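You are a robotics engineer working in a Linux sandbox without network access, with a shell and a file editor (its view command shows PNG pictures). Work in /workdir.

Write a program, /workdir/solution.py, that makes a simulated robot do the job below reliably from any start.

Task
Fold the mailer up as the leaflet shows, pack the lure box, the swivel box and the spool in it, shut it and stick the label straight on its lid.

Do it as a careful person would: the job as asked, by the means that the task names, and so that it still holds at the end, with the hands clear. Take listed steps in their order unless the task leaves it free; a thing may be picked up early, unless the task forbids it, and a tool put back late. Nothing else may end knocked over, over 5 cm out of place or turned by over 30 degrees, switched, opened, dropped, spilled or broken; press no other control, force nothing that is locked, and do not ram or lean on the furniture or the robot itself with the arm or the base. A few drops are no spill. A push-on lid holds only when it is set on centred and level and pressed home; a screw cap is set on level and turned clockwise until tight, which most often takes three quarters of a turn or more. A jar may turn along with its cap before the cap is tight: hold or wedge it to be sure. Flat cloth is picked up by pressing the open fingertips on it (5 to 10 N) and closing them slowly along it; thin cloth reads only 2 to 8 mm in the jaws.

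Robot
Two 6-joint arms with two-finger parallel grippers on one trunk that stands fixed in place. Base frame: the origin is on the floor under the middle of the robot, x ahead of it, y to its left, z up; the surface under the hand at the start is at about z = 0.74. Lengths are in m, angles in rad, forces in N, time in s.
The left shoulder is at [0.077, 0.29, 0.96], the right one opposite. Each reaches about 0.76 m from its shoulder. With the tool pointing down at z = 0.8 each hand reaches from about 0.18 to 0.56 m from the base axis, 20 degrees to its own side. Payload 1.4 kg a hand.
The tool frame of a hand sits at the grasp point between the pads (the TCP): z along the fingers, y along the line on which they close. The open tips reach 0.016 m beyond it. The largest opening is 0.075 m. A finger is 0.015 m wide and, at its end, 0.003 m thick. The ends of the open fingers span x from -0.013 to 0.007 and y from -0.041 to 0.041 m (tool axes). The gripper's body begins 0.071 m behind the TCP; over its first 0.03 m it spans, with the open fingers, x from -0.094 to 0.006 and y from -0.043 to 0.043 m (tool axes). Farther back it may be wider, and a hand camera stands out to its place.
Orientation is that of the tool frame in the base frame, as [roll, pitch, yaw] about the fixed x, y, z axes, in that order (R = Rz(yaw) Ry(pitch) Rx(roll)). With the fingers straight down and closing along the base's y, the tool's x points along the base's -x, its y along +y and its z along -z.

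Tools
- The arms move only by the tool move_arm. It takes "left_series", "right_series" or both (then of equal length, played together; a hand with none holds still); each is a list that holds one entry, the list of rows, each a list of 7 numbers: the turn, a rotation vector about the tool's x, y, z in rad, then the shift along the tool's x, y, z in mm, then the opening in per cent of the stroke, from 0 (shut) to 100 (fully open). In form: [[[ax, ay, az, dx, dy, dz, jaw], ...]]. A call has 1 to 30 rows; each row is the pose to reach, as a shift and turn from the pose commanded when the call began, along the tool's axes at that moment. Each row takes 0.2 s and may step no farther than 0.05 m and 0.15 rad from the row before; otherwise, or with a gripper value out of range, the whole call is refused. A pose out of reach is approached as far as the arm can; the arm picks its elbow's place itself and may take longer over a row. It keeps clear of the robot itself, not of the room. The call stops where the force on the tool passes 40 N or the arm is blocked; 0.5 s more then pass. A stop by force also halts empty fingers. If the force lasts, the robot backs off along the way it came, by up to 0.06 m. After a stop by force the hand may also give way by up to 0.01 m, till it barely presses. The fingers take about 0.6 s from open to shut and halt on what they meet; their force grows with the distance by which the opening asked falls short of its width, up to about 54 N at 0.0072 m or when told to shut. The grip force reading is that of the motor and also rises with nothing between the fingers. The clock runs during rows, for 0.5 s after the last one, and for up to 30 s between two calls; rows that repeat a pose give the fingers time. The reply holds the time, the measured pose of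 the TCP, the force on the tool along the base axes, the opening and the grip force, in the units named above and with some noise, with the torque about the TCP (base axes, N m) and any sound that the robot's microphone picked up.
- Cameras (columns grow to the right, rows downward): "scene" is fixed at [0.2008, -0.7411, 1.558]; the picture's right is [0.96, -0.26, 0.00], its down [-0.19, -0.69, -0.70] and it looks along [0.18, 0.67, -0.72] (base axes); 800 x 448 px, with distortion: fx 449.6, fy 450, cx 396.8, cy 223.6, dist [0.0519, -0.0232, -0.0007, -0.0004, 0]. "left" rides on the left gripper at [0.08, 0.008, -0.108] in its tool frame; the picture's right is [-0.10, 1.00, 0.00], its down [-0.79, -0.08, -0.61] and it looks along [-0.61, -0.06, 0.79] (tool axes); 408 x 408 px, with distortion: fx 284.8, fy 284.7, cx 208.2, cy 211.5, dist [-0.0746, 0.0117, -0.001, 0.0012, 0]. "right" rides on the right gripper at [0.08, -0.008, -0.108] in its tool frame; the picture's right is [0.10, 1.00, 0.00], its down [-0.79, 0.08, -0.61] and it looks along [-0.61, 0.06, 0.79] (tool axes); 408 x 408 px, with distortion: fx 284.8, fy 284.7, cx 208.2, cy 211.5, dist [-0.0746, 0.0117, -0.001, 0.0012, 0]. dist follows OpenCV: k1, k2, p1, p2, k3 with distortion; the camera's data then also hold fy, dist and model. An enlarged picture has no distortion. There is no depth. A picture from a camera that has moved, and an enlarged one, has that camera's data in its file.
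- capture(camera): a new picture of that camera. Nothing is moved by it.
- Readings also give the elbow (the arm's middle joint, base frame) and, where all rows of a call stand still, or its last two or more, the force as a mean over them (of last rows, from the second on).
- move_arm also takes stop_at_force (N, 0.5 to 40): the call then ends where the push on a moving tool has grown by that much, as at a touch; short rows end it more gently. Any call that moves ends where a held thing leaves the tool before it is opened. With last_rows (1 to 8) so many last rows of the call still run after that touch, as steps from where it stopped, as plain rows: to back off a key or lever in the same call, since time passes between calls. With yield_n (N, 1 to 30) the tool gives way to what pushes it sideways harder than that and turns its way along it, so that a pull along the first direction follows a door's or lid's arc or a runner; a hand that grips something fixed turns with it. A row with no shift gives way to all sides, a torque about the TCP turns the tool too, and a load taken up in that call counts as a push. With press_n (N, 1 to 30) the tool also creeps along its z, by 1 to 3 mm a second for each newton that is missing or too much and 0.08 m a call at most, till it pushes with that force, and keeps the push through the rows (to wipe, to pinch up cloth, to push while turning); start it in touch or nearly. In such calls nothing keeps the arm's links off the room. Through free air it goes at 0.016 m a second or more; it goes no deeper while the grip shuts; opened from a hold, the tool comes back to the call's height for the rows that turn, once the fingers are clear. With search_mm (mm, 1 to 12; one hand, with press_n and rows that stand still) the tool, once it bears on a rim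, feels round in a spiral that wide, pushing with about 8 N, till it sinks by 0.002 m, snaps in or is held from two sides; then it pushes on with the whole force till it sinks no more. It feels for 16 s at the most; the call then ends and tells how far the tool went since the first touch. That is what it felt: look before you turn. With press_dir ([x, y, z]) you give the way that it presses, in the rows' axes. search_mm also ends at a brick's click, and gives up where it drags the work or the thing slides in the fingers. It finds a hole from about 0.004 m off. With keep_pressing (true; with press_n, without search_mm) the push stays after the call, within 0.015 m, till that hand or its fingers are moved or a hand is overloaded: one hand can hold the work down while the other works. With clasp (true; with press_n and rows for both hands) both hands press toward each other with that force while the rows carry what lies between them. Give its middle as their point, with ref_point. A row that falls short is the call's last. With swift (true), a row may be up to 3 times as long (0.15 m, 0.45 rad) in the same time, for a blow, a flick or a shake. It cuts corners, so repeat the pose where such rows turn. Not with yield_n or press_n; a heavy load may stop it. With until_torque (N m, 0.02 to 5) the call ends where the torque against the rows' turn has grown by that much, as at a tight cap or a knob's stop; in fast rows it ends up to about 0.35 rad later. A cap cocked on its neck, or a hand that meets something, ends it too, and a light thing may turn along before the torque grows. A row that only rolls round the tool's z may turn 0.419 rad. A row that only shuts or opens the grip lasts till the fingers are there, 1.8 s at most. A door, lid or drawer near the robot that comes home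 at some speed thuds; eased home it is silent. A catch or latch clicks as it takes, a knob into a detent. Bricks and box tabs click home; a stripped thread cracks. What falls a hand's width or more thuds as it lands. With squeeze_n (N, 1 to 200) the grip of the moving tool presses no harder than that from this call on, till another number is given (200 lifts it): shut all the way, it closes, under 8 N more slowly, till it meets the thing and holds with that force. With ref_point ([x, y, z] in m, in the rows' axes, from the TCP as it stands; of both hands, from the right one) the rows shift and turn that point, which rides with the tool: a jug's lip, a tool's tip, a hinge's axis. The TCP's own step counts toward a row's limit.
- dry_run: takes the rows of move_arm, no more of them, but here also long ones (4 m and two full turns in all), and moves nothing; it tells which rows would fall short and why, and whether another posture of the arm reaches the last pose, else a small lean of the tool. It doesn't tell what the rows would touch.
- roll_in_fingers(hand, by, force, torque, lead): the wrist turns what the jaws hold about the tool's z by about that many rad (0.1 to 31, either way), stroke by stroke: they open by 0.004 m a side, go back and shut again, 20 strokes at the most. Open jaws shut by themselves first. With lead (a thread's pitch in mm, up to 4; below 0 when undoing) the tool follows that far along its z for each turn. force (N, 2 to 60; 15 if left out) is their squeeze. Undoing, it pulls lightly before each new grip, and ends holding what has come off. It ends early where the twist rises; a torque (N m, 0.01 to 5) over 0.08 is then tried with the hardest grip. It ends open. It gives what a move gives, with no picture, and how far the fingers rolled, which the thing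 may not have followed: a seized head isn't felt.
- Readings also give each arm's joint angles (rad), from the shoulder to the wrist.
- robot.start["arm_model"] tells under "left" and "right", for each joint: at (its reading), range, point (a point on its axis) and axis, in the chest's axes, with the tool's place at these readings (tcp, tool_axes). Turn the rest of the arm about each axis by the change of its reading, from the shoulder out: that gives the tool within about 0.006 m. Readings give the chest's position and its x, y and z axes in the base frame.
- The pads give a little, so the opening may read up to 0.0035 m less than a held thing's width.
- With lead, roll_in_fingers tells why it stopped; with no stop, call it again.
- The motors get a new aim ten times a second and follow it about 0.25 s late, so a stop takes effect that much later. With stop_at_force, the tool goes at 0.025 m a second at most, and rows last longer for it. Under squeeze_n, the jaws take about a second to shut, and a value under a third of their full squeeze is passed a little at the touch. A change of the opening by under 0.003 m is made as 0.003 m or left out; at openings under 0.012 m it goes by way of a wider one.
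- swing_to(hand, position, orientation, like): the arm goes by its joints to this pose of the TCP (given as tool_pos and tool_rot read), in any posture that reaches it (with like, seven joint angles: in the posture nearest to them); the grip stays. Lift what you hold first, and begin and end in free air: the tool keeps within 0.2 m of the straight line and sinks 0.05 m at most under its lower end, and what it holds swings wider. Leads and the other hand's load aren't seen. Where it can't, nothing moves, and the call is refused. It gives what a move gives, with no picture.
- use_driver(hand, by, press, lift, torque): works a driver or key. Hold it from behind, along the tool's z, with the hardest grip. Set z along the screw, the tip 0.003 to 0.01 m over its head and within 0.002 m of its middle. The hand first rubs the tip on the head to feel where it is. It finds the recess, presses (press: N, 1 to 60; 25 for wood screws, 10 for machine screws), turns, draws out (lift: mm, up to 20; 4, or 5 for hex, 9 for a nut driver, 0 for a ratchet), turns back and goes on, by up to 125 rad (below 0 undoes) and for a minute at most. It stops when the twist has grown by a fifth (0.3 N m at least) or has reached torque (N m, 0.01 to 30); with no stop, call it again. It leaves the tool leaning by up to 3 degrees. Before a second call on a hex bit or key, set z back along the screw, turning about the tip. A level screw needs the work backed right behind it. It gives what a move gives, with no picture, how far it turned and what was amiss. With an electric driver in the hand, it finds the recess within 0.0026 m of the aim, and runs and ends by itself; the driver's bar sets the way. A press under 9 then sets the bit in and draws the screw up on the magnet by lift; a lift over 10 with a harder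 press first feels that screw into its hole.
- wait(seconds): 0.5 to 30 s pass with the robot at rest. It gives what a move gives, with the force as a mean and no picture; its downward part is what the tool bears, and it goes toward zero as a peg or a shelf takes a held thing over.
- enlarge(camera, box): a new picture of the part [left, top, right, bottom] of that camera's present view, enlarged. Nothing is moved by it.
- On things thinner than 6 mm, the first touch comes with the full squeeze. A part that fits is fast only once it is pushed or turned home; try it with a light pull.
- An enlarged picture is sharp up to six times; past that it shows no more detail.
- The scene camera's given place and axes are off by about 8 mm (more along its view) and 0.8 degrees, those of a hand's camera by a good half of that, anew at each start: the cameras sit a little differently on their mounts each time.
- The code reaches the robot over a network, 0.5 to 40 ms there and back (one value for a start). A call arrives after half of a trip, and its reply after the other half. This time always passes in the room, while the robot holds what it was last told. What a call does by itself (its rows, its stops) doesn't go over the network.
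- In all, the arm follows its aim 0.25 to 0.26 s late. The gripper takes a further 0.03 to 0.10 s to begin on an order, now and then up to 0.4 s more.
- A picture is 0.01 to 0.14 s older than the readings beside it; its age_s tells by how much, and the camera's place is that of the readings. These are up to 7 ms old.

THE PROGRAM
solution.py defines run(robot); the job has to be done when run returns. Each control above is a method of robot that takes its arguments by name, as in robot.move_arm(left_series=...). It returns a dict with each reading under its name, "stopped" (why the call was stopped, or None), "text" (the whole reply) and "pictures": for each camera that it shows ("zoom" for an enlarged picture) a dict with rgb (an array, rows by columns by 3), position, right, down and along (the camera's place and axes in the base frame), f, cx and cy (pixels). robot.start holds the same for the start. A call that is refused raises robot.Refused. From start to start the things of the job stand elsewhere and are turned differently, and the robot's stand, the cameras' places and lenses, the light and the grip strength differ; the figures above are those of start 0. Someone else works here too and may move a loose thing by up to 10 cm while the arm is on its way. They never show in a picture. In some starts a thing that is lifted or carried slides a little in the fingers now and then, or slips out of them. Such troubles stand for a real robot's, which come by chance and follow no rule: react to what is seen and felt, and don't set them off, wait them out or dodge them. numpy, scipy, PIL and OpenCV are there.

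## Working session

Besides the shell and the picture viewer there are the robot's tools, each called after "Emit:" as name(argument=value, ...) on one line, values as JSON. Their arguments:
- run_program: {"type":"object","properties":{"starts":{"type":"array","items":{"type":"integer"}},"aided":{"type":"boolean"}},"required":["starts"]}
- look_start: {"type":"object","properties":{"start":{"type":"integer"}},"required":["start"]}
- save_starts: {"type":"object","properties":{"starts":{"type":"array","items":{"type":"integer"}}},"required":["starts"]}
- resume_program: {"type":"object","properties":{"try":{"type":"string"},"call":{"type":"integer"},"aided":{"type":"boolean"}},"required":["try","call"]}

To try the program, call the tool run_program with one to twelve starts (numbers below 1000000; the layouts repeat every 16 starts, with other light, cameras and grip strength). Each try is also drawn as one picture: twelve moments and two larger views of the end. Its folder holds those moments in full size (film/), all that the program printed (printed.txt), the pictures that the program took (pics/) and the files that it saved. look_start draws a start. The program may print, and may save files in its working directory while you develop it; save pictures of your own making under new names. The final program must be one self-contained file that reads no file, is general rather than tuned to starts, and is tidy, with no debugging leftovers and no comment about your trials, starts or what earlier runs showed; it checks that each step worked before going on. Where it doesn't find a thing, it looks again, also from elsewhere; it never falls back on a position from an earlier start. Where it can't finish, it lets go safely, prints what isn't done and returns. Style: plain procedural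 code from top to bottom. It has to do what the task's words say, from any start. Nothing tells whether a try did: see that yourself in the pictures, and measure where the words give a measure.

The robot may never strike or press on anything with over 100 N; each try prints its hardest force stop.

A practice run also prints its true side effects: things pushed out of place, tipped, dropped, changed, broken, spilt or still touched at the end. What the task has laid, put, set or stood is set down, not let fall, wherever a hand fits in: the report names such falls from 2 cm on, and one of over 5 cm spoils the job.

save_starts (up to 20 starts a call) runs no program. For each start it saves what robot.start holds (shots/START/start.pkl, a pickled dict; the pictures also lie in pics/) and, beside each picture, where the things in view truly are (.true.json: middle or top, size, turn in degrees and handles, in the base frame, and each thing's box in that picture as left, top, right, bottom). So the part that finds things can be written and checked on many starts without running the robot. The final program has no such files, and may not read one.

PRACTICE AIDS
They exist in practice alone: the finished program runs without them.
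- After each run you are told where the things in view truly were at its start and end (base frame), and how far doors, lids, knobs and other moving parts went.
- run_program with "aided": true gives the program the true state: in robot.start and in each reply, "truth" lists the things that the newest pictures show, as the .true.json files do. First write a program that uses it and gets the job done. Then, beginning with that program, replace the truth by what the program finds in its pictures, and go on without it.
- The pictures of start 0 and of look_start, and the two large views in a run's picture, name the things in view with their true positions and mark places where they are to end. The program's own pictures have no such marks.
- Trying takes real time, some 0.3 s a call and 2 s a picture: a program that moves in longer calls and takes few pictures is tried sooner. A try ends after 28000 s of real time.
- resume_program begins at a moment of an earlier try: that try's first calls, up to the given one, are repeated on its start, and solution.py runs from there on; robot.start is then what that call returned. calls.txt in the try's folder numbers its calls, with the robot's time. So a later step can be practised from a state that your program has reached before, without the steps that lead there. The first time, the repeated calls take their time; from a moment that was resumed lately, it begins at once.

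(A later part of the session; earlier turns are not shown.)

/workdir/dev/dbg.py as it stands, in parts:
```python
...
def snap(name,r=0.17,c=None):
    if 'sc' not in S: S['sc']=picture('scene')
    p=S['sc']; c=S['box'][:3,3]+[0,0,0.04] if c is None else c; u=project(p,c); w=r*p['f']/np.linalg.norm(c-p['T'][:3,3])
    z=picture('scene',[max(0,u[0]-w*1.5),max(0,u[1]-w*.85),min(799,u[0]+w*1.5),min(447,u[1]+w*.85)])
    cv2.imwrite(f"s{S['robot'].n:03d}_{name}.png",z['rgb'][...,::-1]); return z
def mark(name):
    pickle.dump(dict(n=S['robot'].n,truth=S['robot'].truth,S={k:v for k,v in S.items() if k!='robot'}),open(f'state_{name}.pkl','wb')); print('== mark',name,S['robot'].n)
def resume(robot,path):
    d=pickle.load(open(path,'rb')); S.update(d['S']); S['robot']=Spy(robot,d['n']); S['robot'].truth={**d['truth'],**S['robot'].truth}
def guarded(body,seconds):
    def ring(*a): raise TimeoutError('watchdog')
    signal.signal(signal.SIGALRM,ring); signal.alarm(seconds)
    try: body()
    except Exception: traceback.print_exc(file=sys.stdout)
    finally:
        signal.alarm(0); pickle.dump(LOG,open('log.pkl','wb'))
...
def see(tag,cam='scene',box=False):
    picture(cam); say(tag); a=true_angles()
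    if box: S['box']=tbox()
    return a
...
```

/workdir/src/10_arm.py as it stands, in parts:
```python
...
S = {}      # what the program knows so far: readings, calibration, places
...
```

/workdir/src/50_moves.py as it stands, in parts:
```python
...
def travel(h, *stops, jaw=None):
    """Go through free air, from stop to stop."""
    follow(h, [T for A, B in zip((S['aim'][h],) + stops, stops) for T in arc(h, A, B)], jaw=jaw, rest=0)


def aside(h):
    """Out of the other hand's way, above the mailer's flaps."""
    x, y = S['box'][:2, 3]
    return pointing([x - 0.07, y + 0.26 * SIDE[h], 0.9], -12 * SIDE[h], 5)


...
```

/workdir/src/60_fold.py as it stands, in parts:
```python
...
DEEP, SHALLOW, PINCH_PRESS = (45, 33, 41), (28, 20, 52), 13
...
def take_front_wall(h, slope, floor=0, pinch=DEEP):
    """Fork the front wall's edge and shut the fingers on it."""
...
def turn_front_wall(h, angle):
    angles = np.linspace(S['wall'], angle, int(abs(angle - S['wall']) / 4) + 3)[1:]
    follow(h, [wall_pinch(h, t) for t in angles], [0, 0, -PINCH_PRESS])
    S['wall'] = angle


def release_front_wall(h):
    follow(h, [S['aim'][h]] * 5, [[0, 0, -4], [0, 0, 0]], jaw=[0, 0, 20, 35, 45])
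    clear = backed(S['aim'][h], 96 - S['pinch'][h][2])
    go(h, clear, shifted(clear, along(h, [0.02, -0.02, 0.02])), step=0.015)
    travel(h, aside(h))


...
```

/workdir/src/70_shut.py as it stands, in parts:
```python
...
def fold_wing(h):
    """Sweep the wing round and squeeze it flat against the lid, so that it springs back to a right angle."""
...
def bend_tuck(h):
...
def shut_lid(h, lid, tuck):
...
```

```bash
cd /workdir && cat src/60_fold.py src/70_shut.py dev/dbg.py dev/e34.py
```

```text
# ---------------------------------------------------------------- folding the mailer up

# Holding the front wall: how far to the side, the hand's tilt, and how far up the wall.
DEEP, SHALLOW, PINCH_PRESS = (45, 33, 41), (28, 20, 52), 13
# Rolling a side over: on_side's figures from row to row.
ROLL = [(0, 13, 5, 73, 26, 0, 14, 15, 0), (4, 32, 12, 73, 26, 0, 16, 18, 0), (9, 60, 13, 73, 26, 0, 16, 26, 0),
        (12, 75, 14, 50, 0, 0, 12, 30, -4), (16, 91, 15, 50, 0, 0, 8, 33, -4), (22, 91, 45, 48, 0, 62, 0, 33, -4),
        (27, 91, 75, 48, 0, 62, 0, 30, -3), (31, 91, 100, 48, 0, 60, 0, 30, -2), (37, 91, 135, 48, 0, 47, 0, 30, -2),
        (43, 91, 165, 50, 0, 27, 0, 30, -2), (45, 90, 173, 50, 0, 21, 0, 30, -1.5)]


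def lead(slope):
    """The angle at which a hand takes the front wall when that slopes by this angle."""
    return slope + ramp(slope, (30, 18), (55, 0))


def fork(h, slope, floor, radius, off, opening):
    """The pose with the outer fingertip `off` mm from the front wall, which slopes by one angle, the floor by the other."""
    x, tilt, _ = S['pinch'][h]
    foot = swing([x, 47.5, 1.5], -EY, floor, 95)
    return at(h, swing(foot, -EY, slope, radius, off), 90, 90 - lead(slope), 90, tilt, 0.375 * opening)


def wall_pinch(h, angle):
    """The pose at which the hand that has taken the front wall holds it at this angle."""
    x, tilt, radius = S['pinch'][h]
    T = at(h, swing([x, -47.5, 1.5], -EY, angle, radius), 90, 90 - angle, 90, tilt)
    return S['held'][h] @ inv(S['box']) @ T


def behind_lid(h, angle):
    """The pose with the shut fingers behind the lid as it rises: first under its wing, then farther in."""
    yaw, dip, roll, x, radius, off = ramp(angle, (15, 14, 35, 15, 128, 126, -16), (40, 0, 26, 25, 126, 126, -13),
                                          (58, -12, 15, 60, 115, 124, -12), (70, -18, 7, 85, 85, 120, -10),
                                          (80, -20, 1, 90, 64, 114, -7), (100, -26, -5, 90, 58, 110, -6))
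    yaw, dip, roll = np.radians([yaw, dip, roll])
    z = mirror(h, [-np.cos(dip) * np.cos(yaw), np.cos(dip) * np.sin(yaw), -np.sin(dip)])
    across = -SIDE[h] * unit(np.cross(UP, z))
    R = np.c_[across, np.cross(z, across), z] @ turn(2, -SIDE[h] * roll)
    return on('back', {'back': angle}, S['box'] @ frame(mirror(h, [x, 47.5 + radius, off]) / 1000, R))


def behind_back_ear(h, angle, wall, off=0):
    heading, lean, gap = ramp(angle, (0, 171, 50, -9), (40, 168, 48, -6), (80, 160, 42, -4), (125, 150, 32, -3))
    wall += 11 * np.cos(np.radians(angle))
    rise, inward = swing(0, EY, wall, 1), swing(0, EY, wall, 0, 1)
    return at(h, swing(np.array([89.8, 47.5, 1.5]) + 24 * rise, EX, angle, 31, gap + off, inward), heading, lean, -90)


def before_front_ear(h, angle, wall, off=-5):
    rise, inward = swing(0, -EY, wall, 1), swing(0, -EY, wall, 0, 1)
    return at(h, swing(np.array([89.8, -47.5, 1.5]) + 45 * rise, EX, angle, 30, off, inward), 90, 90 - wall, 90, 38)


def on_side(h, outer, inner, radius, depth, width, lean, tilt, off):
    """The pose with the inner finger, `depth` from its tip, on the inner wall's outside, `radius` from its crease."""
    apex = swing(swing([93.2, -0.3 * depth, 1.5], EX, outer, 73.2), EX, outer + inner / 2, 6.7)
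    T = at(h, swing(apex, EX, outer + inner, radius, off), 180, lean, -90, -tilt, width / 2 + 0.23 * depth)
    return backed(T, -depth)


def tip_up_front():
    """Bend the flat blank at the back wall's foot, so that the front wall stays up in the air."""
    holder = at('right', [42, 102, 2], 178, 45)
    travel('right', raised(holder, 40), jaw=0)
    hold('right', holder)

    def pose(angle, beyond=0):
        return at('left', swing([34, 47.5, 0], -EY, angle, 168 + beyond), 90, 10, 90, finger=37.5)

    for attempt in range(3):
        carried = peel('left', pose, -EY, 168, 80, 1.9, 6, 100)
        see('V')
        follow('left', [pose(a) for a in range(74, 30, -5)] + [shifted(pose(32, 18), along('left', [0.02, 0, 0.02]))], [0, 0, 0])
        if carried:
            break


def take_front_wall(h, slope, floor=0, pinch=DEEP):
    """Fork the front wall's edge and shut the fingers on it."""
    S['pinch'][h] = pinch
    below, opening = (-22, 80) if floor else (-20, 55)
    ready = fork(h, slope, floor, 94, below - 2, opening)
    travel(h, raised(ready, 45), jaw=opening)
    go(h, ready, step=0.012, rest=1)
    go(h, fork(h, slope, floor, pinch[2], below, opening), step=0.012, rest=1)
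    openings = [j for j in (65, 50, 35, 22, 0, 0, 0, 0) if j < opening]
    follow(h, [fork(h, slope, floor, pinch[2], ramp(j, (0, -1), (35, -14), (opening, below)), j) for j in openings], jaw=openings)
    need(S['reply'][h + '_grip_width'] > 0.0008, 'the fingers missed the front wall')
    S['wall'], S['held'][h] = lead(slope), S['box']


def turn_front_wall(h, angle):
    angles = np.linspace(S['wall'], angle, int(abs(angle - S['wall']) / 4) + 3)[1:]
    follow(h, [wall_pinch(h, t) for t in angles], [0, 0, -PINCH_PRESS])
    S['wall'] = angle


def release_front_wall(h):
    follow(h, [S['aim'][h]] * 5, [[0, 0, -4], [0, 0, 0]], jaw=[0, 0, 20, 35, 45])
    clear = backed(S['aim'][h], 96 - S['pinch'][h][2])
    go(h, clear, shifted(clear, along(h, [0.02, -0.02, 0.02])), step=0.015)
    travel(h, aside(h))


def hand_over(h, pinch=DEEP):
    """This hand takes the front wall from the other one."""
    take_front_wall(h, S['wall'], 0, pinch)
    turn_front_wall(h, S['wall'])
    release_front_wall(OTHER[h])


def fold_back_ear(h, wall):
    T = at(h, [122, 47.5 + 22 / np.tan(np.radians(wall)), 6], 171, 50, -90)
    before = shifted(T, along(h, 0.034 * EX))
    travel(h, raised(before, 50) @ frame([0, 0, -0.02]), jaw=0)
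    go(h, before, step=0.015, rest=1)
    go(h, T, step=0.008)
    angles = np.arange(0, 126, 7)
    inward = swing(0, EY, wall, 0, 1)
    follow(h, [behind_back_ear(h, e, wall) for e in angles], [swing(0, EX, e, 0, ramp(e, (0, 0.5), (20, 3.4)), inward) for e in angles])
    see('back ear top', h)
    follow(h, [behind_back_ear(h, e, wall, -5) for e in range(114, 50, -12)], [0, 0, 0])
    go(h, backed(S['aim'][h], 60))


def fold_front_ear(h, wall):
    T = before_front_ear(h, 0, wall, -16)
    travel(h, raised(backed(S['aim'][h], 30), 30), backed(T, 70), jaw=0)
    go(h, T, step=0.012)
    angles = np.arange(0, 176, 8)
    inward = swing(0, -EY, wall, 0, 1)
    follow(h, [before_front_ear(h, e, wall) for e in angles], [swing(0, EX, e, 0, ramp(e, (0, 0.5), (20, 3.7)), inward) for e in angles])
    see('front ear top', h)
    follow(h, [before_front_ear(h, e, wall, -10) for e in range(165, 70, -12)], [0, 0, 0])
    go(h, raised(backed(S['aim'][h], 40), 40))


def rock(h, start, end):
    """Tip the mailer, held by its front wall, so that the flap on its far side comes off the table."""
    pivot = S['held'][h] @ frame(mirror(h, [0.0932, 0, 0]))
    held = inv(pivot) @ wall_pinch(h, S['wall'])
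    follow(h, [pivot @ frame(R=turn(1, -SIDE[h] * np.radians(a))) @ held for a in np.linspace(start, end, 6)[1:]],
           [0, 0, -1 if end else -PINCH_PRESS], rest=2)


def roll_side(h):
    """Raise the side flap, roll its inner wall over the ears and squeeze the walls together."""
    T = on_side(h, *ramp(0, *ROLL))
    before = shifted(T, along(h, 0.018 * EX))
    travel(h, raised(before, 60), jaw=0)
    rock(OTHER[h], 0, 7)
    go(h, before, step=0.015, rest=1)
    go(h, T, step=0.004, push=along(h, -2 * EX), rest=2)
    rock(OTHER[h], 7, 0); see('scooped')
    path = [ramp(t, *ROLL) for t in range(1, 46)]
    forces = [swing(0, EX, p[0] + p[1], -ramp(t, (5, 2), (12, 0)), ramp(t, (0, 1.3), (16, 1.5), (19, 3.5), (39, 3.5), (45, 1)))
              for t, p in enumerate(path, 1)]
    follow(h, [on_side(h, *p) for p in path], forces, [p[4] / 0.75 for p in path], rest=0)
    T = on_side(h, 90, 180, 50, 0, 9.7, 0, 30, -1.5)
    go(h, T, jaw=0, push=np.zeros(3), rest=4)
    need(0.007 < S['reply'][h + '_grip_width'] < 0.0105, 'the side did not fold flat')
    for squeeze, drag in ((9, 19), (15, 27)):
        go(h, T, rest=3, squeeze_n=squeeze)
        follow(h, [T] * 6, -np.linspace(drag / 3, drag, 6)[:, None] * UP, rest=1)
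        clicked = 'click' in S['reply']['text']
        see('dragged', h); print(clicked, miss(h))
        if clicked:
            break
    move(h, raised(T, -8), push=np.zeros(3))
    go(h, S['aim'][h], jaw=40, rest=3, squeeze_n=200)
    go(h, raised(backed(S['aim'][h], 45), 38))
    return clicked


def raise_back_wall(h, start):
    T = behind_lid(h, start - 3)
    travel(h, raised(backed(T, 60), 60), jaw=0)
    go(h, backed(T, 40), T, step=0.012)
    angles = np.r_[np.arange(start, 58, 4), np.arange(60, 99, 2)]
    follow(h, [behind_lid(h, t) for t in angles],
           [swing(0, EY, t, 0, ramp(t, (start, 0), (76, 2.4), (86, 6))) for t in angles])
    see('back top'); print(miss(h))
    go(h, behind_lid(h, 86), push=np.zeros(3))
    travel(h, at(h, [175, 58, 125], 178, 62, -75), aside(h))


# ---------------------------------------------------------------- shutting the mailer

# Folding a wing: the front fingertip's place (x, y) and the opening, from row to row.
WING = [(0, 126, 60, 0), (3, 126, 48, 0), (6, 123, 32, 0), (9, 114, 17, 17), (12, 100, 6, 45), (15, 85, 2, 52),
        (18, 70, 4, 48), (21, 56, 12, 39), (24, 46, 22, 28), (27, 39, 31, 19), (29, 37, 34, 16)]


def on_wing(h, x, y, width):
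    return at(h, [x, y + width / 2, 120], 180, 62)


def fold_wing(h):
    """Sweep the wing round and squeeze it flat against the lid, so that it springs back to a right angle."""
    T = on_wing(h, 126, 64, 0)
    travel(h, shifted(T, along(h, [0.05, 0, 0.01])), jaw=0)
    go(h, T)
    path = [ramp(t, *WING) for t in range(30)]
    forces = [swing(0, EX, np.degrees(np.arctan2(50 - y, x - 82)), 0, ramp(t, (2, 0), (5, 3), (19, 3), (26, 0)), -EY)
              for t, (x, y, _) in enumerate(path)]
    follow(h, [on_wing(h, *p) for p in path], forces, [p[2] / 0.75 for p in path], rest=2)
    see('wing', h); print(miss(h), S['reply'][h+'_grip_width'])
    path = [(36, 30, 22), (46, 10, 43), (62, -6, 60), (85, -16, 70), (110, -16, 70)]
    follow(h, [on_wing(h, *ramp(t, *[(k, *p) for k, p in enumerate(path)])) for t in np.arange(0, 4.1, 0.5)],
           jaw=[ramp(t, *[(k, p[2] / 0.75) for k, p in enumerate(path)]) for t in np.arange(0, 4.1, 0.5)], rest=0)


def tuck_pinch(h, angle):
    return on('tuck', {'back': 90, 'lid': angle / 12, 'tuck': angle}, at(h, [45, 246, 1.5], 225, 90, -90))


def bend_tuck(h):
    T = tuck_pinch(h, 0)
    travel(h, backed(T, 65), jaw=50)
    go(h, T, rest=1)
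    go(h, T, jaw=0, rest=3)
    see('pinched', h); print(miss(h), S['reply'][h+'_grip_width'])
    follow(h, [tuck_pinch(h, t) for t in np.arange(0, 87, 5)], [[0, 0, -3], [0, 0, -6]])
    see('tuck', h); print(miss(h))
    follow(h, [tuck_pinch(h, t) for t in np.arange(80, 40, -7)], [0, 0, -2])
    go(h, S['aim'][h], jaw=40, push=np.zeros(3), rest=3)
    go(h, backed(S['aim'][h], 70))


def astride(h, lid, tuck, lean):
    """The pose and the opening (mm) with the near fingertip on the tuck flap and the far one on or behind the lid."""
    angles = {'back': 90, 'lid': lid, 'tuck': tuck}
    near = 1000 * put(panel('tuck', angles), [0.015, 0.2124 + ramp(lid, (20, 0.044), (55, 0.037)), -0.001])
    face, across = panel('lid', angles), swing(0, EY, lean, 1)
    width = max((1000 * face[:3, 3] - near) @ face[:3, 2] / (across @ face[:3, 2]), ramp(tuck, (75, 70), (112, 35)))
    return at(h, near + across * width / 2, 90, lean, 90, 25), width


def on_lid(h, lid, lean, width):
    """The pose with the far fingertip on the lid."""
    spot = 1000 * put(panel('lid', {'back': 90, 'lid': lid}), [0.015, 0.181, -0.001])
    return at(h, spot - swing(0, EY, lean, width / 2), 90, lean, 90, 25)


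def shut_lid(h, lid, tuck):
    knots = [(0, lid, tuck - 8, 10, 0, 0), (2, lid + 1, tuck, 10, 0, 0), (6, 8, 55, 10, 0.6, 3), (10, 7, 75, 10, 2.4, 6),
             (15, 7, 100, 10, 2.4, 5.5), (19, 10, 120, 12, 1.2, 4.5), (24, 36, 124, 18, 0, 4.5), (30, 62, 120, 24, 0, 4.5)]
    path = [ramp(t, *knots) for t in range(31)]
    poses, widths = zip(*[astride(h, *p[:3]) for p in path])
    travel(h, raised(poses[0], 40), jaw=widths[0] / 0.75)
    go(h, poses[0])
    for a,b in ((0,7),(7,11),(11,16),(16,20),(20,25),(25,31)):
        follow(h, poses[a:b], [[0, p[3], -p[4]] for p in path[a:b]], np.array(widths[a:b]) / 0.75, rest=0)
        see(f'shut {path[b-1]}'); print(miss(h), S['reply'][h+'_grip_width'])
    mark('in')
    path = [(63, 55), (64, 65), (65, 75)] + [(a, 75) for a in range(68, 94, 3)]
    follow(h, [on_lid(h, a, 24, w) for a, w in path], [-ramp(a, (62, 7), (92, 12)) * UP for a, _ in path],
           [w / 0.75 for _, w in path], rest=2)
    see('down'); print(miss(h))
    let_go(h, 50)

# ======================= development only
import signal, pickle, time, os, sys, json, traceback
np.set_printoptions(precision=1, suppress=True, linewidth=170)
LOG=[]
class Spy:
    def __init__(s, robot, n=0): s.r=robot; s.start=robot.start; s.Refused=robot.Refused; s.n=n; s.truth={}; s.eat(robot.start)
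    def eat(s,r):
        s.fresh=set()
        for t in r.get('truth',[]): s.truth[t['name']]=t; s.fresh.add(t['name'])
    def __getattr__(s,name):
        def f(**k):
            r=getattr(s.r,name)(**k); s.n+=1; s.eat(r)
            LOG.append(dict(n=s.n,name=name,args={a:b for a,b in k.items() if 'series' not in a},r={a:b for a,b in r.items() if a!='pictures'},order={h:S['order'][h].copy() for h in HANDS},aim={h:S['aim'][h].copy() for h in HANDS},pics=r.get('pictures')))
            odd=[x for x in r['text'].split('\n') if 'reach' in x or 'sound' in x or 'heard' in x]
            if r.get('stopped') or odd: print('  !',s.n,r.get('stopped'),odd)
            return r
        return f
SHORT={'front wall':'F','back wall':'B','lid':'Lid','tuck flap':'Tuck'}
for a,b in (('left','l'),('right','r')):
    SHORT.update({a+' front ear':b+'fe',a+' back ear':b+'be',a+' outer wall':b+'O',a+' wall top':b+'T',a+' inner wall':b+'I',a+' lid wing':b+'W'})
def true_box():
    m=S['robot'].truth['mailer']; return flat(*m['centre'][:2],np.radians(m['yaw']))
def say(tag):
    R=S['robot']; m=R.truth.get('mailer')
    s=' '.join(f"{v}{'' if 'mailer '+k in R.fresh else '~'}={R.truth['mailer '+k]['now']:.0f}" for k,v in SHORT.items() if 'mailer '+k in R.truth and abs(R.truth['mailer '+k]['now'])>0.7 and v not in S.get('mute',()))
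    print(f"[{R.n}] {tag}:",(f"M({m['centre'][0]*1000:.0f},{m['centre'][1]*1000:.0f},{m['centre'][2]*1000:.0f},y{m['yaw']:.0f},t{m['tilt']})" if m else ''),s)
def lag(h): 
    M=S.get('box',np.eye(4)); return (M[:3,:3].T@(hand(h)[:3,3]-S['aim'][h][:3,3])*1000).round(1)
def snap(name,r=0.17,c=None):
    if 'sc' not in S: S['sc']=picture('scene')
    p=S['sc']; c=S['box'][:3,3]+[0,0,0.04] if c is None else c; u=project(p,c); w=r*p['f']/np.linalg.norm(c-p['T'][:3,3])
    z=picture('scene',[max(0,u[0]-w*1.5),max(0,u[1]-w*.85),min(799,u[0]+w*1.5),min(447,u[1]+w*.85)])
    cv2.imwrite(f"s{S['robot'].n:03d}_{name}.png",z['rgb'][...,::-1]); return z
def mark(name):
    pickle.dump(dict(n=S['robot'].n,truth=S['robot'].truth,S={k:v for k,v in S.items() if k!='robot'}),open(f'state_{name}.pkl','wb')); print('== mark',name,S['robot'].n)
def resume(robot,path):
    d=pickle.load(open(path,'rb')); S.update(d['S']); S['robot']=Spy(robot,d['n']); S['robot'].truth={**d['truth'],**S['robot'].truth}
def guarded(body,seconds):
    def ring(*a): raise TimeoutError('watchdog')
    signal.signal(signal.SIGALRM,ring); signal.alarm(seconds)
    try: body()
    except Exception: traceback.print_exc(file=sys.stdout)
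    finally:
        signal.alarm(0); pickle.dump(LOG,open('log.pkl','wb'))
def force(h): return (S['box'][:3,:3].T@S['reply'][h+'_contact_force']).round(1)
def start_cal(robot):
    begin(Spy(robot)); M=true_box()
    play({h:arc(h,S['aim'][h],parked(h)) for h in HANDS})
    print('res',calibrate(M),len(S['fits']),S['places'])
    mark('cal')
KEYS={'front':'front wall','back':'back wall','lid':'lid','tuck':'tuck flap'}
for s_,n_ in ((-1,'left'),(1,'right')):
    KEYS.update({('front ear',s_):n_+' front ear',('back ear',s_):n_+' back ear',('outer',s_):n_+' outer wall',('top',s_):n_+' wall top',('inner',s_):n_+' inner wall',('wing',s_):n_+' lid wing'})
def true_angles():
    t=S['robot'].truth; return {k:t['mailer '+v]['now'] for k,v in KEYS.items() if 'mailer '+v in t}
def pt(name,p,a): return put(panel(name,a),np.array(p)/1000)*1000
def dry(paths):
    ser={}
    for h,p in paths.items():
        st=TO_TIP@inv(forward(h,S['order'][h])); 
        ser[h+'_series']=[[[*map(float,rotvec(D)),*map(float,1000*D[:3,3]),float(S['jaw'][h])] for D in [st@T@inv(TO_TIP) for T in p]]]
    return S['robot'].r.dry_run(**ser)['text']
def two(p,heading,lean,side,roll,off=(0,0,0)):
    """lean toward heading, then lean by side (deg) toward heading+90"""
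    R=turn(2,np.radians(heading))@turn(1,-np.radians(lean))@turn(0,np.radians(side))@turn(2,np.radians(roll))@np.diag([-1.0,1,-1])
    return S['box']@frame(np.array(p)/1000,R)@frame(-np.array(off)/1000)
def both(stops,step=0.02,rest=1,**k):
    paths={h:[] for h in stops}; cur={h:S['aim'][h] for h in stops}
    for i in range(len(next(iter(stops.values())))):
        n=max(len(line(cur[h],stops[h][i],step)) for h in stops)
        for h in stops:
            A,B=cur[h],stops[h][i]; v,d=rotvec(inv(A)@B),B[:3,3]-A[:3,3]
            paths[h]+=[frame(A[:3,3]+d*j/n,A[:3,:3]@cv2.Rodrigues(v*j/n)[0]) for j in range(1,n+1)]; cur[h]=B
    return play({h:p+p[-1:]*rest for h,p in paths.items()},**k)
def tbox():
    m=S['robot'].truth['mailer']; return shifted(true_box()@frame([0,0.0475*(np.cos(np.radians(m['tilt']))-1),0]),[-0.0015,-0.0035,0])
def rebox(): picture('scene'); S['box']=tbox()
def see(tag,cam='scene',box=False):
    picture(cam); say(tag); a=true_angles()
    if box: S['box']=tbox()
    return a
def rel(h,name):
    T=inv(tbox()@panel(name,true_angles()))@hand(h); print('   tip',h[0],'on',name,T[:3,3]*1000,'z',T[:3,2].round(2)*100,'w',S['reply'][h+'_grip_width'])
def run(robot):
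    def body():
        resume(robot,'/workdir/runs/061_start0/state_K.pkl'); S['pinch']={}
        travel('right',aside('right')); take_front_wall('left',90); turn_front_wall('left',90); see('held',box=True)
        fold_wing('right'); see('wingR',box=True)
        hand_over('right',SHALLOW); see('handed',box=True)
        fold_wing('left'); travel('left',aside('left')); see('wingL'); release_front_wall('right'); see('free',box=True); mark('W2')
        bend_tuck('right'); travel('right',aside('right')); a=see('bent',box=True); mark('T')
        shut_lid('right',a['lid'],a['tuck']); travel('right',aside('right')); see('done'); mark('S')
    guarded(body,600)
```

```bash
cd /workdir && cat dev/lab.py dev/e33.py dev/e30.py dev/e31.py dev/e32.py dev/e18.py; cat dev/lg.py dev/chk.py dev/mk.sh; cat /tmp/d.py; cat dev/top16.py
```

```text
def label_pinch(L,psi,dip,roll,y=-23,z=0,x=0):
    R=turn(0,-np.radians(dip))@turn(2,np.radians(90+psi))@turn(1,-np.pi/2)@turn(2,np.radians(roll))@np.diag([-1.0,1,-1])
    return L@frame(np.array([x,y,z])/1000,R)
def lab(tag,L=None):
    picture('right'); t=S['robot'].truth['label']; f=S['robot'].truth['label feeder']; L=S['L']
    print('  ',tag,'hand',(inv(L)@hand('right'))[:3,3]*1000,'F',L[:3,:3].T@S['reply']['right_contact_force'],'label',put(inv(L),t['centre'])*1000,t['yaw'],t['tilt'],t['foot_top_z'],'' if 'label' in S['robot'].fresh else 'old','feeder',put(inv(L),f['centre'])*1000,f['tilt'], S['reply']['right_grip_width'])
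def hsnap(name,h,c,w=90):
    p=picture(h); u=project(p,c); u=np.clip(u,w,407-w)
    z=picture(h,[u[0]-w,u[1]-w,u[0]+w,u[1]+w]); cv2.imwrite(f"s{S['robot'].n:03d}_{name}.png",z['rgb'][...,::-1])
def free(): 
    t=S['robot'].truth['label']; f=S['robot'].truth['label feeder']; return abs(np.linalg.norm(np.subtract(t['centre'],f['centre'])[:2])-0.0503)>0.003 or abs(t['tilt']-f['tilt'])>3 or t['foot_top_z'][0]>0.817 and f['tilt']==0
def item(name):
    t=S['robot'].truth[name]; return flat(t['centre'][0]-0.0015,t['centre'][1]-0.0035,np.radians(t['yaw']))
def where(name):
    t=S['robot'].truth[name]; print('    ',name,put(inv(tbox()),np.array(t['centre'])-[.0015,.0035,0])*1000,t['yaw'],t['tilt'],'' if name in S['robot'].fresh else 'old')
def pack(name,width,goal,lean):
    h='left'; I=item(name); p=I[:3,3]+[0,0,0.007]; radial=np.degrees(np.arctan2(p[1]-0.3,p[0]-0.06))
    heading=radial if name=='spool' else radial+wrap(np.degrees(yaw_of(I))-radial,180)
    T=pointing(p,heading,lean); print(name,heading,np.degrees(room(h,T)))
    gate=lambda x:shifted(raised(goal,125-1000*(goal[2,3]-TABLE)),S['box'][:3,:3]@[x,-0.02,0]); travel(h,gate(-0.26),raised(T,110),jaw=100); go(h,raised(T,30),rest=1); go(h,T,step=0.006,rest=1); print(miss(h))
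    go(h,T,jaw=0,rest=4,squeeze_n=20); print('w',S['reply']['left_grip_width'])
    go(h,raised(T,110)); travel(h,gate(-0.26)); go(h,gate(0),raised(goal,75),rest=1); see('over',h); where(name); print(miss(h))
    go(h,goal,step=0.008,rest=1); see('in',h); where(name); print(miss(h))
    go(h,goal,jaw=(width+9)/0.75,rest=3); see('open',h); where(name)
    go(h,raised(goal,70),step=0.012); go(h,gate(0),squeeze_n=200); see('out',h,box=True); where(name); cv2.imwrite(f"s{S['robot'].n}_out.png",picture(h)['rgb'][...,::-1])
def run(robot):
    def body():
        resume(robot,'/workdir/runs/060_start0/state_U2.pkl')
        S['mute']='lfe rfe lbe rbe lO rO lI rI F lT rT'.split()
        S['robot'].truth.setdefault('swivel box',dict(centre=[0.357,0.381,0.748],yaw=-87))
        pack('swivel box',42,at('left',[31,6,19],90,34),34)
        pack('spool',54,at('left',[-28,6,19],90,34),34)
        pack('lure box',36,at('left',[0,3,34],180,34,0,-7),34)
        travel('left',aside('left')); see('packed',box=True); snap('packed',0.1); mark('K')
        for n in ('swivel box','spool','lure box'): where(n)
    guarded(body,600)
def run(robot):
    def body():
        resume(robot,'/workdir/runs/051_start0/state_S.pkl'); h='right'
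        L=S['L']=flat(0.443,-0.424,np.radians(-69),0.815)@frame([-0.002,-0.017,0]); R=L[:3,:3]
        A=(22,35,-90); T=label_pinch(L,*A,y=-21,z=5); print(np.degrees(room(h,T)),np.degrees(room(h,backed(T,30))))
        travel(h,raised(backed(T,35),20),jaw=35); go(h,backed(T,28),T,step=0.01,rest=1)
        hsnap('at',h,T[:3,3]); lab('at')
        go(h,T,jaw=0,rest=4); lab('shut'); hsnap('shut',h,T[:3,3]); mark('pinched')
        for d in (5,10,15,20,30,45):
            move(h,shifted(T,R@[0,-0.4*d/1000,d/1000]),step=0.003,rest=2); lab(f'pull {d}')
            if d in (10,20,45): hsnap('pulled',h,S['aim'][h][:3,3],120)
        mark('lifted')
    guarded(body,600)
def run(robot):
    def body():
        resume(robot,'/workdir/runs/056_start0/state_pinched.pkl'); h='right'
        L=S['L']; R=L[:3,:3]; T=hand(h); T=frame(T[:3,3],S['aim'][h][:3,:3]); go(h,T)
        def rot(ax,a): return frame(T[:3,3],R@turn(ax,np.radians(a))@R.T@T[:3,:3])
        for a in (-3,-6,-8,-10,-12,-14,-17,-20,-24):
            move(h,rot(1,a),push=3*UP,rest=2); lab(f'rot {a}'); print('       ',R.T@S['reply']['right_wrist_torque']*100,np.degrees(rotvec(R.T@hand(h)[:3,:3]@T[:3,:3].T@R)))
            if free(): break
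        hsnap('end',h,hand(h)[:3,3],120); mark('free')
        move(h,raised(T,35),push=np.zeros(3),rest=2); lab('up'); hsnap('up',h,hand(h)[:3,3],120); snap('up',0.06,hand(h)[:3,3])
    guarded(body,600)
def lab2(tag,cam='right'):
    picture(cam); t=S['robot'].truth['label']; m=S['robot'].truth['mailer lid']; L=S['G']
    print('  ',tag,'hand',(inv(L)@hand('right'))[:3,3]*1000,'label',put(inv(L),t['centre'])*1000,t['yaw'],t['tilt'],t['foot_top_z'],'' if 'label' in S['robot'].fresh else 'old','lid',m['centre'],m['now'], S['reply']['right_grip_width'])
def run(robot):
    def body():
        resume(robot,'/workdir/runs/058_start0/state_free.pkl'); h='right'
        L=S['L']; A=(22,35,-90); P=lambda G,z=0,y=0: label_pinch(G,*A,y=-20+y,z=7+z)
        G=S['G']=S['box']@frame([0.019,0.0,0.0745])
        go(h,P(L,60),push=np.zeros(3)); travel(h,P(G,60)); go(h,P(G,12),rest=1); lab2('over'); hsnap('over',h,G[:3,3],130)
        go(h,P(G,0),step=0.003,rest=1); lab2('down'); hsnap('down',h,G[:3,3],130); mark('down')
        T=at('left',[-15,12,75],175,40)
        travel('left',raised(T,50),jaw=0); hold('left',T,8); lab2('held'); print(miss('left')); hsnap('held',h,G[:3,3],130); mark('held')
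        T=S['aim'][h]; up=T[:3,1]*np.sign(T[2,1])
        follow(h,[shifted(T,0.007*up)]*4,jaw=19); lab2('open'); hsnap('open',h,G[:3,3],130)
        for d in (6,12,20,35):
            move(h,shifted(T,0.007*up-G[:3,1]*d/1000),step=0.003,rest=1); lab2(f'back {d}')
            if d in (12,35): hsnap('back',h,G[:3,3],130)
        mark('out')
    guarded(body,600)
def tip_at(h,p,z):
    return pointing([p[0],p[1],TABLE+z],np.degrees(np.arctan2(p[1]-0.3*SIDE[h],p[0]-0.06)),22)
def slide(goal,d):
    M=S['box']; a,b=np.array([M[0,3],M[1,3],yaw_of(M)]),np.array(goal)
    C=lambda h,g:-SIDE[h]*np.array([0.1385+g,d*(0.055+g),0])
    play({h:arc(h,S['aim'][h],tip_at(h,put(M,C(h,0.009)),0.04)) for h in HANDS},{h:0 for h in HANDS})
    both({h:[tip_at(h,put(M,C(h,0.009)),0.008)] for h in HANDS},rest=0); both({h:[tip_at(h,put(M,C(h,0.009)),-0.003)] for h in HANDS},step=0.004); print([where(h) for h in HANDS])
    z={h:hand(h)[2,3]-TABLE for h in HANDS}
    n=int(max(np.linalg.norm(b[:2]-a[:2]),0.15*abs(b[2]-a[2]))/0.008)+1
    Ms=[flat(*(a+(b-a)*k/n)) for k in range(n+1)]
    both({h:[tip_at(h,put(M,C(h,0.009)),z[h]),tip_at(h,put(M,C(h,-0.006)),z[h])] for h in HANDS},step=0.005); print([where(h) for h in HANDS])
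    play({h:[tip_at(h,put(m,C(h,-0.006)),z[h]) for m in Ms+Ms[-1:]] for h in HANDS}); S['box']=Ms[-1]; print([where(h) for h in HANDS])
    both({h:[tip_at(h,put(Ms[-1],C(h,0.008)),z[h]+0.001),tip_at(h,put(Ms[-1],C(h,0.008)),0.05)] for h in HANDS},step=0.01)
def run(robot):
    def body():
        resume(robot,'/workdir/runs/010_start0/state_cal.pkl')
        slide([0.44,0.0,-np.pi/2],-1); rebox(); say('slid'); mark('std')
        H=at([0,0,2],180,35,-90)
        play({'right':arc('right',S['aim']['right'],shifted(H,[0,0,0.03])),'left':arc('left',S['aim']['left'],at([-250,-25,40],0,10,90,(0,37.5,0)))},{'left':100})
        move('right',H); move('right',H,push=[0,0,-12],rest=2); print('hold',where('right')); mark('held')
        for mode,lean,N,d in (('in',10,1.5,2),('in',10,3,2),('in',10,5,2),('in',10,3,5),('in',2,3,2),('in',-5,3,2),('in',20,3,2),('in',30,3,2),('out',10,3,2),('out',18,3,2),('out',30,3,2)):
            R=S['box'][:3,:3]
            off=(0,37.5,0) if mode=='in' else (0,-2.5,0); jaw=100 if mode=='in' else 0
            L=lambda x,z:at([x,-25,z],0,lean,90,off)
            move('left',L(-251,20),L(-251,8),jaw=jaw,rest=1); move('left',L(-251,-3),step=0.003,rest=1); w0=where('left',off); z=w0[2]
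            move('left',L(-251,z),L(-244,z),step=0.003); move('left',L(-244,z),push=R@[N,0,0],rest=2); w1=where('left',off); f1=force('left')
            th=np.arange(0,18.1,d)/151; V=0.8*np.minimum(1,th/0.1)
            play({'left':[L(-93-151*np.cos(t),z+151*np.sin(t)) for t in list(th)+[th[-1]]]},push={'left':[R@[N*np.cos(t)+v*np.sin(t),0,-N*np.sin(t)+v*np.cos(t)] for t,v in zip(th,V)]})
            picture('left'); e=pt(('inner',-1),[-244,0,0],true_angles())[2]
            print(mode,lean,N,d,w0,w1,f1,'->',where('left',off),force('left'),'EDGE %.1f'%e)
            move('left',L(-256,20),push=[0,0,0],rest=1); picture('left'); S['box']=shifted(true_box(),[-0.003,-0.0035,0])
        say('end')
    guarded(body,500)
import pickle,sys
exec(open('/workdir/dev/chk.py').read())
def load(run,state):
    global L
    L={e['n']:e for e in pickle.load(open(f'/workdir/runs/{run}/log.pkl','rb'))}
    d=pickle.load(open(f'/workdir/runs/{state}','rb')); S.update(d['S'])
def show(h,ns):
    for n in ns:
        e=L[n]; M=S['box']
        if h+'_tool_pos' in e['r']:
            S['reply']=e['r']; print(n,e['name'],'at',(inv(M)@hand(h))[:3,3]*1000,'aim',(inv(M)@e['aim'][h])[:3,3]*1000,'w',e['r'][h+'_grip_width'],'F',M[:3,:3].T@e['r'][h+'_contact_force'],end=' ')
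        else: print(n,e['name'],end=' ')
        T={t['name']:t for t in e['r'].get('truth',[])}
        print((put(inv(M),T['mailer']['centre'])*1000,T['mailer']['yaw']) if 'mailer' in T else '',' '.join(f"{v}={T['mailer '+k]['now']:.0f}" for k,v in SHORT.items() if 'mailer '+k in T and abs(T['mailer '+k]['now'])>1.5))
# offline clearance tool: exec after src files
import glob
for f_ in sorted(glob.glob('/workdir/src/[1-8]*.py')): exec(open(f_).read())
exec(open('/workdir/dev/dbg.py').read())
from scipy.spatial import ConvexHull
S['offset']={h:np.zeros(6) for h in HANDS}
S['box']=flat(0.42,0.02,-np.pi/2)
def rect(x0,x1,y0,y1): return [(x0,y0),(x1,y0),(x1,y1),(x0,y1)]
POLY={'floor':rect(-93.2,93.2,-47.5,47.5),'front':rect(-89.8,89.8,-120.5,-47.5),'back':rect(-89.8,89.8,47.5,120.5),'lid':rect(-82,82,120.5,212.4),
 'tuck':[(-77.4,212.4),(77.4,212.4),(77.4,262),(60,280),(-60,280),(-77.4,262)]}
ear=[(89.8,51),(133.2,53),(133.2,102.5),(108.6,117.3),(89.8,118.7)]
for s in (-1,1):
    for n,p in (('back ear',ear),('front ear',[(x,-y) for x,y in ear]),('outer',rect(93.2,166.4,-49,49)),('top',rect(166.4,173.1,-44.7,44.7)),('inner',[(173.1,-44.7),(244.2,-41.7),(244.2,41.7),(173.1,44.7)]),
      ('wing',[(82,122),(92.1,124.6),(113.9,133.3),(138.2,153.7),(146,163),(146,183.5),(82,206.3)])): POLY[(n,s)]=[(s*x,y) for x,y in p]
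def _pts(p):
    p=np.array(p,float); e=[a+(b-a)*t for a,b in zip(p,np.roll(p,-1,0)) for t in np.arange(0,1,2/np.linalg.norm(b-a))]
    g=np.mgrid[p[:,0].min():p[:,0].max():4,p[:,1].min():p[:,1].max():4].reshape(2,-1).T; E=ConvexHull(p).equations
    return np.c_[(q:=np.vstack([e,g[(g@E[:,:2].T+E[:,2]).max(1)<0]])),np.full(len(q),1.5)]/1000
PTS={k:_pts(p) for k,p in POLY.items()}
def box_(x0,x1,y0,y1,z0,z1): return [(x,y,z) for x in(x0,x1) for y in(y0,y1) for z in(z0,z1)]
def parts(jaw):
    w=jaw*.375; P={}
    for s in(-1,1):
        P['f%+d'%s]=[(x,s*(w+t),z) for z,x0,th in((0,-6,2.5),(-29,-39,6.5)) for x in(x0,6) for t in(0,th)]
        P['F%+d'%s]=[(x,s*(w+t),z) for z,x0,th in((-29,-39,6.5),(-76,-94,22),(-87,-94,22)) for x in(x0,6) for t in(0,th)]
    P['body']=box_(-96,7,-44,44,-126,-87); P['motor']=box_(-80,-8,-36,36,-215,-126); P['cam']=box_(58,103,-25,25,-150,-112); P['brk']=box_(0,70,-18,18,-145,-122)
    return {k:np.array(v)/1000 for k,v in P.items()}
_E={}
def eqs(jaw):
    j=round(jaw)
    if j not in _E: _E[j]={k:(v,np.unique(ConvexHull(v).equations.round(6),axis=0)) for k,v in parts(j).items()}
    return _E[j]
def nm(k): return k if isinstance(k,str) else k[0].replace(' ','_')+'%+d'%k[1]
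def gaps(T,jaw,ang,lim=8,M=None):
    M=S['box'] if M is None else M; out={}
    for k,p in PTS.items():
        q=put(inv(T)@M@panel(k,ang),p)
        d={n:(q@E[:,:3].T+E[:,3]).max(1).min()*1000-1.5 for n,(v,E) in eqs(jaw).items()}; n=min(d,key=d.get)
        if d[n]<lim: out[nm(k)]=f'{n}:{d[n]:.0f}'
    return out
def check(h,T,jaw,ang,tag='',lim=8,other=None,M=None):
    q=joints_for(h,T); m=np.minimum(q-LIMITS[:,0],LIMITS[:,1]-q); V={k:put(T,v[0]) for k,v in eqs(jaw).items()}
    hi=np.vstack([v for k,v in V.items() if k[0]!='f']); al=np.vstack(list(V.values())); mid=al[np.abs(al[:,1])<0.42]
    s=f'{tag} {h[0]} room {np.degrees(m.min()):.0f}(j{m.argmin()+1}) z{(hi[:,2].min()-TABLE)*1000:.0f} x{mid[:,0].min()*1000 if len(mid) else 999:.0f}'
    if other is not None: s+=' apart %.0f'%(apart_(h,T,other)*1000)
    print(s,' '.join(f'{k}={v}' for k,v in gaps(T,jaw,ang,lim,M).items()))
SPH=[(np.array(w),g) for w,g in [([[0.0, -50.1, 16.1, 22.0, 170.0], [0.0, 133.2, -31.2, 81.8, 50.0], [0.0, 190.4, 41.4, 82.9, 15.9], [0.0, 258.8, 2.4, 58.9, 42.9], [1.0, -4.2, -8.6, -6.3, 42.4], [1.0, 40.1, 1.8, 14.1, 40.9], [1.0, 78.9, -1.2, 81.2, 27.9], [2.0, -8.4, -21.7, 47.3, 12.9], [2.0, 31.7, 73.7, 2.8, 0.4], [3.0, -41.0, 55.4, -95.4, 10.8], [3.0, -72.7, -19.3, -87.5, 31.6], [3.0, 81.8, 24.9, -141.5, 26.2], [3.0, -82.6, 35.4, -107.2, 17.3], [3.0, -19.2, 3.3, -75.7, 31.9], [3.0, -13.0, -25.6, -14.3, 30.2]], 0.04454690396200822), ([[0.0, -38.1, 11.2, 23.7, 163.2], [0.0, 145.5, -34.3, 82.8, 44.5], [0.0, 186.5, 29.8, 85.6, 21.7], [0.0, 246.1, -18.2, 54.4, 35.5], [1.0, 36.1, 14.9, 2.6, 29.0], [1.0, 109.6, -17.3, -6.0, 13.2], [1.0, 36.4, -5.3, 37.4, 35.3], [2.0, 3.9, -1.9, 78.2, 29.3], [2.0, 38.6, 64.6, 15.5, -4.7], [3.0, -83.3, 35.0, -106.8, 17.4], [3.0, -80.5, -17.5, -93.3, 23.5], [3.0, 94.3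, 20.0, -143.2, 20.7], [3.0, -47.2, -14.7, -64.4, 33.9], [3.0, -23.2, 14.2, -87.7, 29.8], [3.0, 11.8, -27.2, -1.9, 23.6]], 0.04193580981540673)]]
def links(h,T):
    q=joints_for(h,T); s=SIDE[h]; R=turn(2,-s*q[0]); p=np.array([0.06,0.3*s,0.96])+R@[0.02,0,0]; out=[]
    for a,l in ((q[1],[0,0,0.264]),(q[2]-np.pi/2,[0.245,0,0.06]),(q[3],[0.074,0,0])):
        R=R@turn(1,a); out.append(frame(p,R)); p=p+R@l
    return np.array(out[1:]+[frame(p,R@turn(2,s*(q[4]-np.pi/2))),T])
def apart_(h,A,B,why=False):
    La,Lb=links(h,A),links(OTHER[h],B); r=[]
    for w,g in SPH:
        own=w[:,0].astype(int); f=lambda L:np.einsum('kij,kj->ki',L[own,:3,:3],w[:,1:4]/1000)+L[own,:3,3]
        d=np.linalg.norm(f(La)[:,None]-f(Lb)[None],axis=2)-(w[:,4,None]+w[:,4])/1000+g*((own[:,None]==3)&(own==3)); r.append((d.min(),np.unravel_index(d.argmin(),d.shape)))
    return [(round(d*1000),int(i),int(j)) for d,(i,j) in r] if why else min(d for d,_ in r)
def ordered(h,T,F):
    q=joints_for(h,T); return forward(h,q+sag(h,q,np.array(F,float)))
PLACES=((0.41,0.05),(0.46,-0.03),(0.46,0.06))
def search(h,tips,states,others=(),jaw=0,ignore=(),heads=range(0,360,15),leans=(0,10,20,30,40,50,58),rolls=range(-180,180,30),top=6,push=18):
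    """states: list of (angles, move of the blank); others: poses of other hand in mailer frame"""
    out=[]; B=S['box']; S['box']=np.eye(4); Ms=[flat(x,y,-np.pi/2) for x,y in PLACES]
    V0=np.vstack([v[0] for k,v in eqs(jaw).items() if k[0]!='f'])
    for p in tips:
      for hd in heads:
        for lean in leans:
          for roll in rolls:
            T=at(h,p,hd,lean,roll); V=put(T,V0)
            if V[:,2].min()<0.012 or put(Ms[0],V)[:,0].min()<0.19: continue
            r=np.degrees(min(room(h,M@T) for M in Ms))
            if r<8: continue
            a=min([apart_(h,ordered(h,M@T,[0,0,-push]),M@O)*1000 for O in others for M in Ms]+[99])
            if a<-5: continue
            g=min([float(v.split(':')[1]) for ang,M in states for k,v in gaps(T,jaw,ang,20,M).items() if k not in ignore]+[20])
            out.append((min(g,r*0.8,a),g,round(r),round(a),tuple(p),hd,lean,roll))
    S['box']=B
    for o in sorted(out,reverse=True)[:top]: print('  score %.0f gap %.0f room %d apart %d'%o[:4],*o[4:])
def trace(h,steps,other=None,ignore=(),lim=8,places=None):
    """steps() -> list of (tag,T,jaw,angles); other() -> pose"""
    rows={}
    for i,(x,y) in enumerate(places or PLACES):
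        S['box']=flat(x,y,-np.pi/2)
        for tag,T,jaw,ang in steps():
            q=joints_for(h,T); m=np.degrees(np.minimum(q-LIMITS[:,0],LIMITS[:,1]-q)); r=rows.setdefault(tag,dict(room=(99,0),apart=99,x=999))
            r['room']=min(r['room'],(round(m.min()),int(m.argmin())+1)); V={k:put(T,v[0]) for k,v in eqs(jaw).items()}; r['x']=min(r['x'],round(np.vstack(list(V.values()))[:,0].min()*1000))
            if other: r['apart']=min(r['apart'],round(1000*apart_(h,T,other())))
            if i==0:
                r['z']=round((np.vstack([v for k,v in V.items() if k[0]!='f'])[:,2].min()-TABLE)*1000); r['g']=' '.join(f'{k}={v}' for k,v in gaps(T,jaw,ang,lim).items() if not k.startswith(tuple(ignore) or '#')); r['q']=np.degrees(q).round().astype(int)
                if other:
                    O=other(); P=np.vstack([a+(b-a)*t for v,_ in eqs(0).values() for a in v for b in v for t in (0,.25,.5)]); P=put(inv(T)@O,P)
                    d=min((P@E[:,:3].T+E[:,3]).max(1).min() for _,E in eqs(jaw).values())*1000
                    if d<25: r['g']+=' HAND:%.0f'%d
    for tag,r in rows.items(): print(f"{tag} room{r['room']} ap{r['apart']} x{r['x']} z{r['z']} q{r['q'][3:]} {r['g']}")
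PLACES=((0.40,0.04),(0.45,0.04),(0.43,0.0))
#!/bin/bash
cd /workdir; cat src/[1-8]*.py dev/dbg.py "$@" > solution.py; python3 -m pyflakes solution.py 2>/dev/null | grep -v "imported but\|redefinition" ; python3 -c "import ast;ast.parse(open('solution.py').read())"; date
exec(open('/workdir/dev/lg.py').read())
load('052_start0','051_start0/state_S.pkl')
def getpic(e,cam):
    pic=list(e['pics'].values())[0]; axes = Rot.from_matrix(np.c_[pic['right'], pic['down'], pic['along']]).as_matrix()
    pic = dict(pic, camera=cam, given=frame(pic['position'], axes)); pic['q']=joints_for(cam, pic['given'] @ inv(MOUNT[cam])); return place_camera(pic)
Lb=flat(0.443,-0.424,np.radians(-69),0.8153)
out=[]
for run,ns in (('052_start0',None),('053_start0',[250]),('055_start0',[250])):
    load(run,'051_start0/state_S.pkl')
    for n,e in L.items():
        if e['name']=='enlarge' and e['args']['camera']=='right' and (ns is None or n in ns):
            p=getpic(e,'right'); im=p['rgb'][...,::-1].copy()
            g=p['rgb'].astype(float).mean(2)
            C=np.array([[-38,-33,0],[38,-33,0],[38,33,0],[-38,33,0]])/1000
            cv2.polylines(im,[project(p,put(Lb,C)).astype(np.int32)],True,(0,0,255),1)
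            for y in (-22,-11,0):
                cv2.polylines(im,[project(p,put(Lb,np.array([[-55,y,0],[55,y,0]])/1000)).astype(np.int32)],True,(0,255,0),1)
            out.append(cv2.resize(im,(500,500))); print(run,n,im.shape)
cv2.imwrite('v/m.png',np.vstack([np.hstack(out[:3]),np.hstack(out[3:]+[out[0]*0])]))
exec(open('/workdir/dev/chk.py').read())
def load(k,cam='scene'):
    st=pickle.load(open(f'/workdir/shots/{k}/start.pkl','rb')); p=st['pictures'][cam]
    return dict(p,T=frame(p['position'],np.c_[p['right'],p['down'],p['along']]))
if __name__=='__main__':
    ims=[]
    for k in range(16):
        p=load(k); x,y=np.meshgrid(np.arange(1.0,0.1,-0.004),np.arange(0.7,-0.75,-0.004),indexing='ij')
        uv=project(p,np.dstack([x,y,0*x+TABLE])); im=sample(p['rgb'],uv).copy(); im[~in_view(p,uv,0)]=0
        for gx in (0.27,0.5,0.7): im[int((1-gx)/.004),::4]=(255,0,0)
        for gy in (-0.3,0,0.3): im[::4,int((0.7-gy)/.004)]=(255,0,0)
        cv2.putText(im,str(k),(5,20),0,0.7,(255,255,0),2); ims.append(im)
    cv2.imwrite('/workdir/v/top16.png',np.vstack([np.hstack(ims[i:i+4]) for i in range(0,16,4)])[...,::-1])
```

```bash
cd /workdir && cat > dev/e34.py <<'E'
def run(robot):
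    def body():
        resume(robot,'/workdir/runs/061_start0/state_K.pkl'); S['pinch']={}
        travel('right',aside('right')); take_front_wall('left',90); turn_front_wall('left',90); see('held',box=True)
        fold_wing('right'); travel('right',aside('right')); see('wingR'); release_front_wall('left'); see('free',box=True); snap('wR',0.12)
        take_front_wall('right',90,0,SHALLOW); turn_front_wall('right',90); see('handed',box=True)
        fold_wing('left'); travel('left',aside('left')); see('wingL'); release_front_wall('right'); see('free',box=True); mark('W2'); snap('wL',0.12)
        bend_tuck('right'); travel('right',aside('right')); a=see('bent',box=True); mark('T')
        shut_lid('right',a['lid'],a['tuck']); travel('right',aside('right')); see('done'); mark('S'); snap('shut',0.12)
    guarded(body,600)
E
dev/mk.sh dev/e34.py
```

```text
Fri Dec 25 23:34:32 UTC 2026
```

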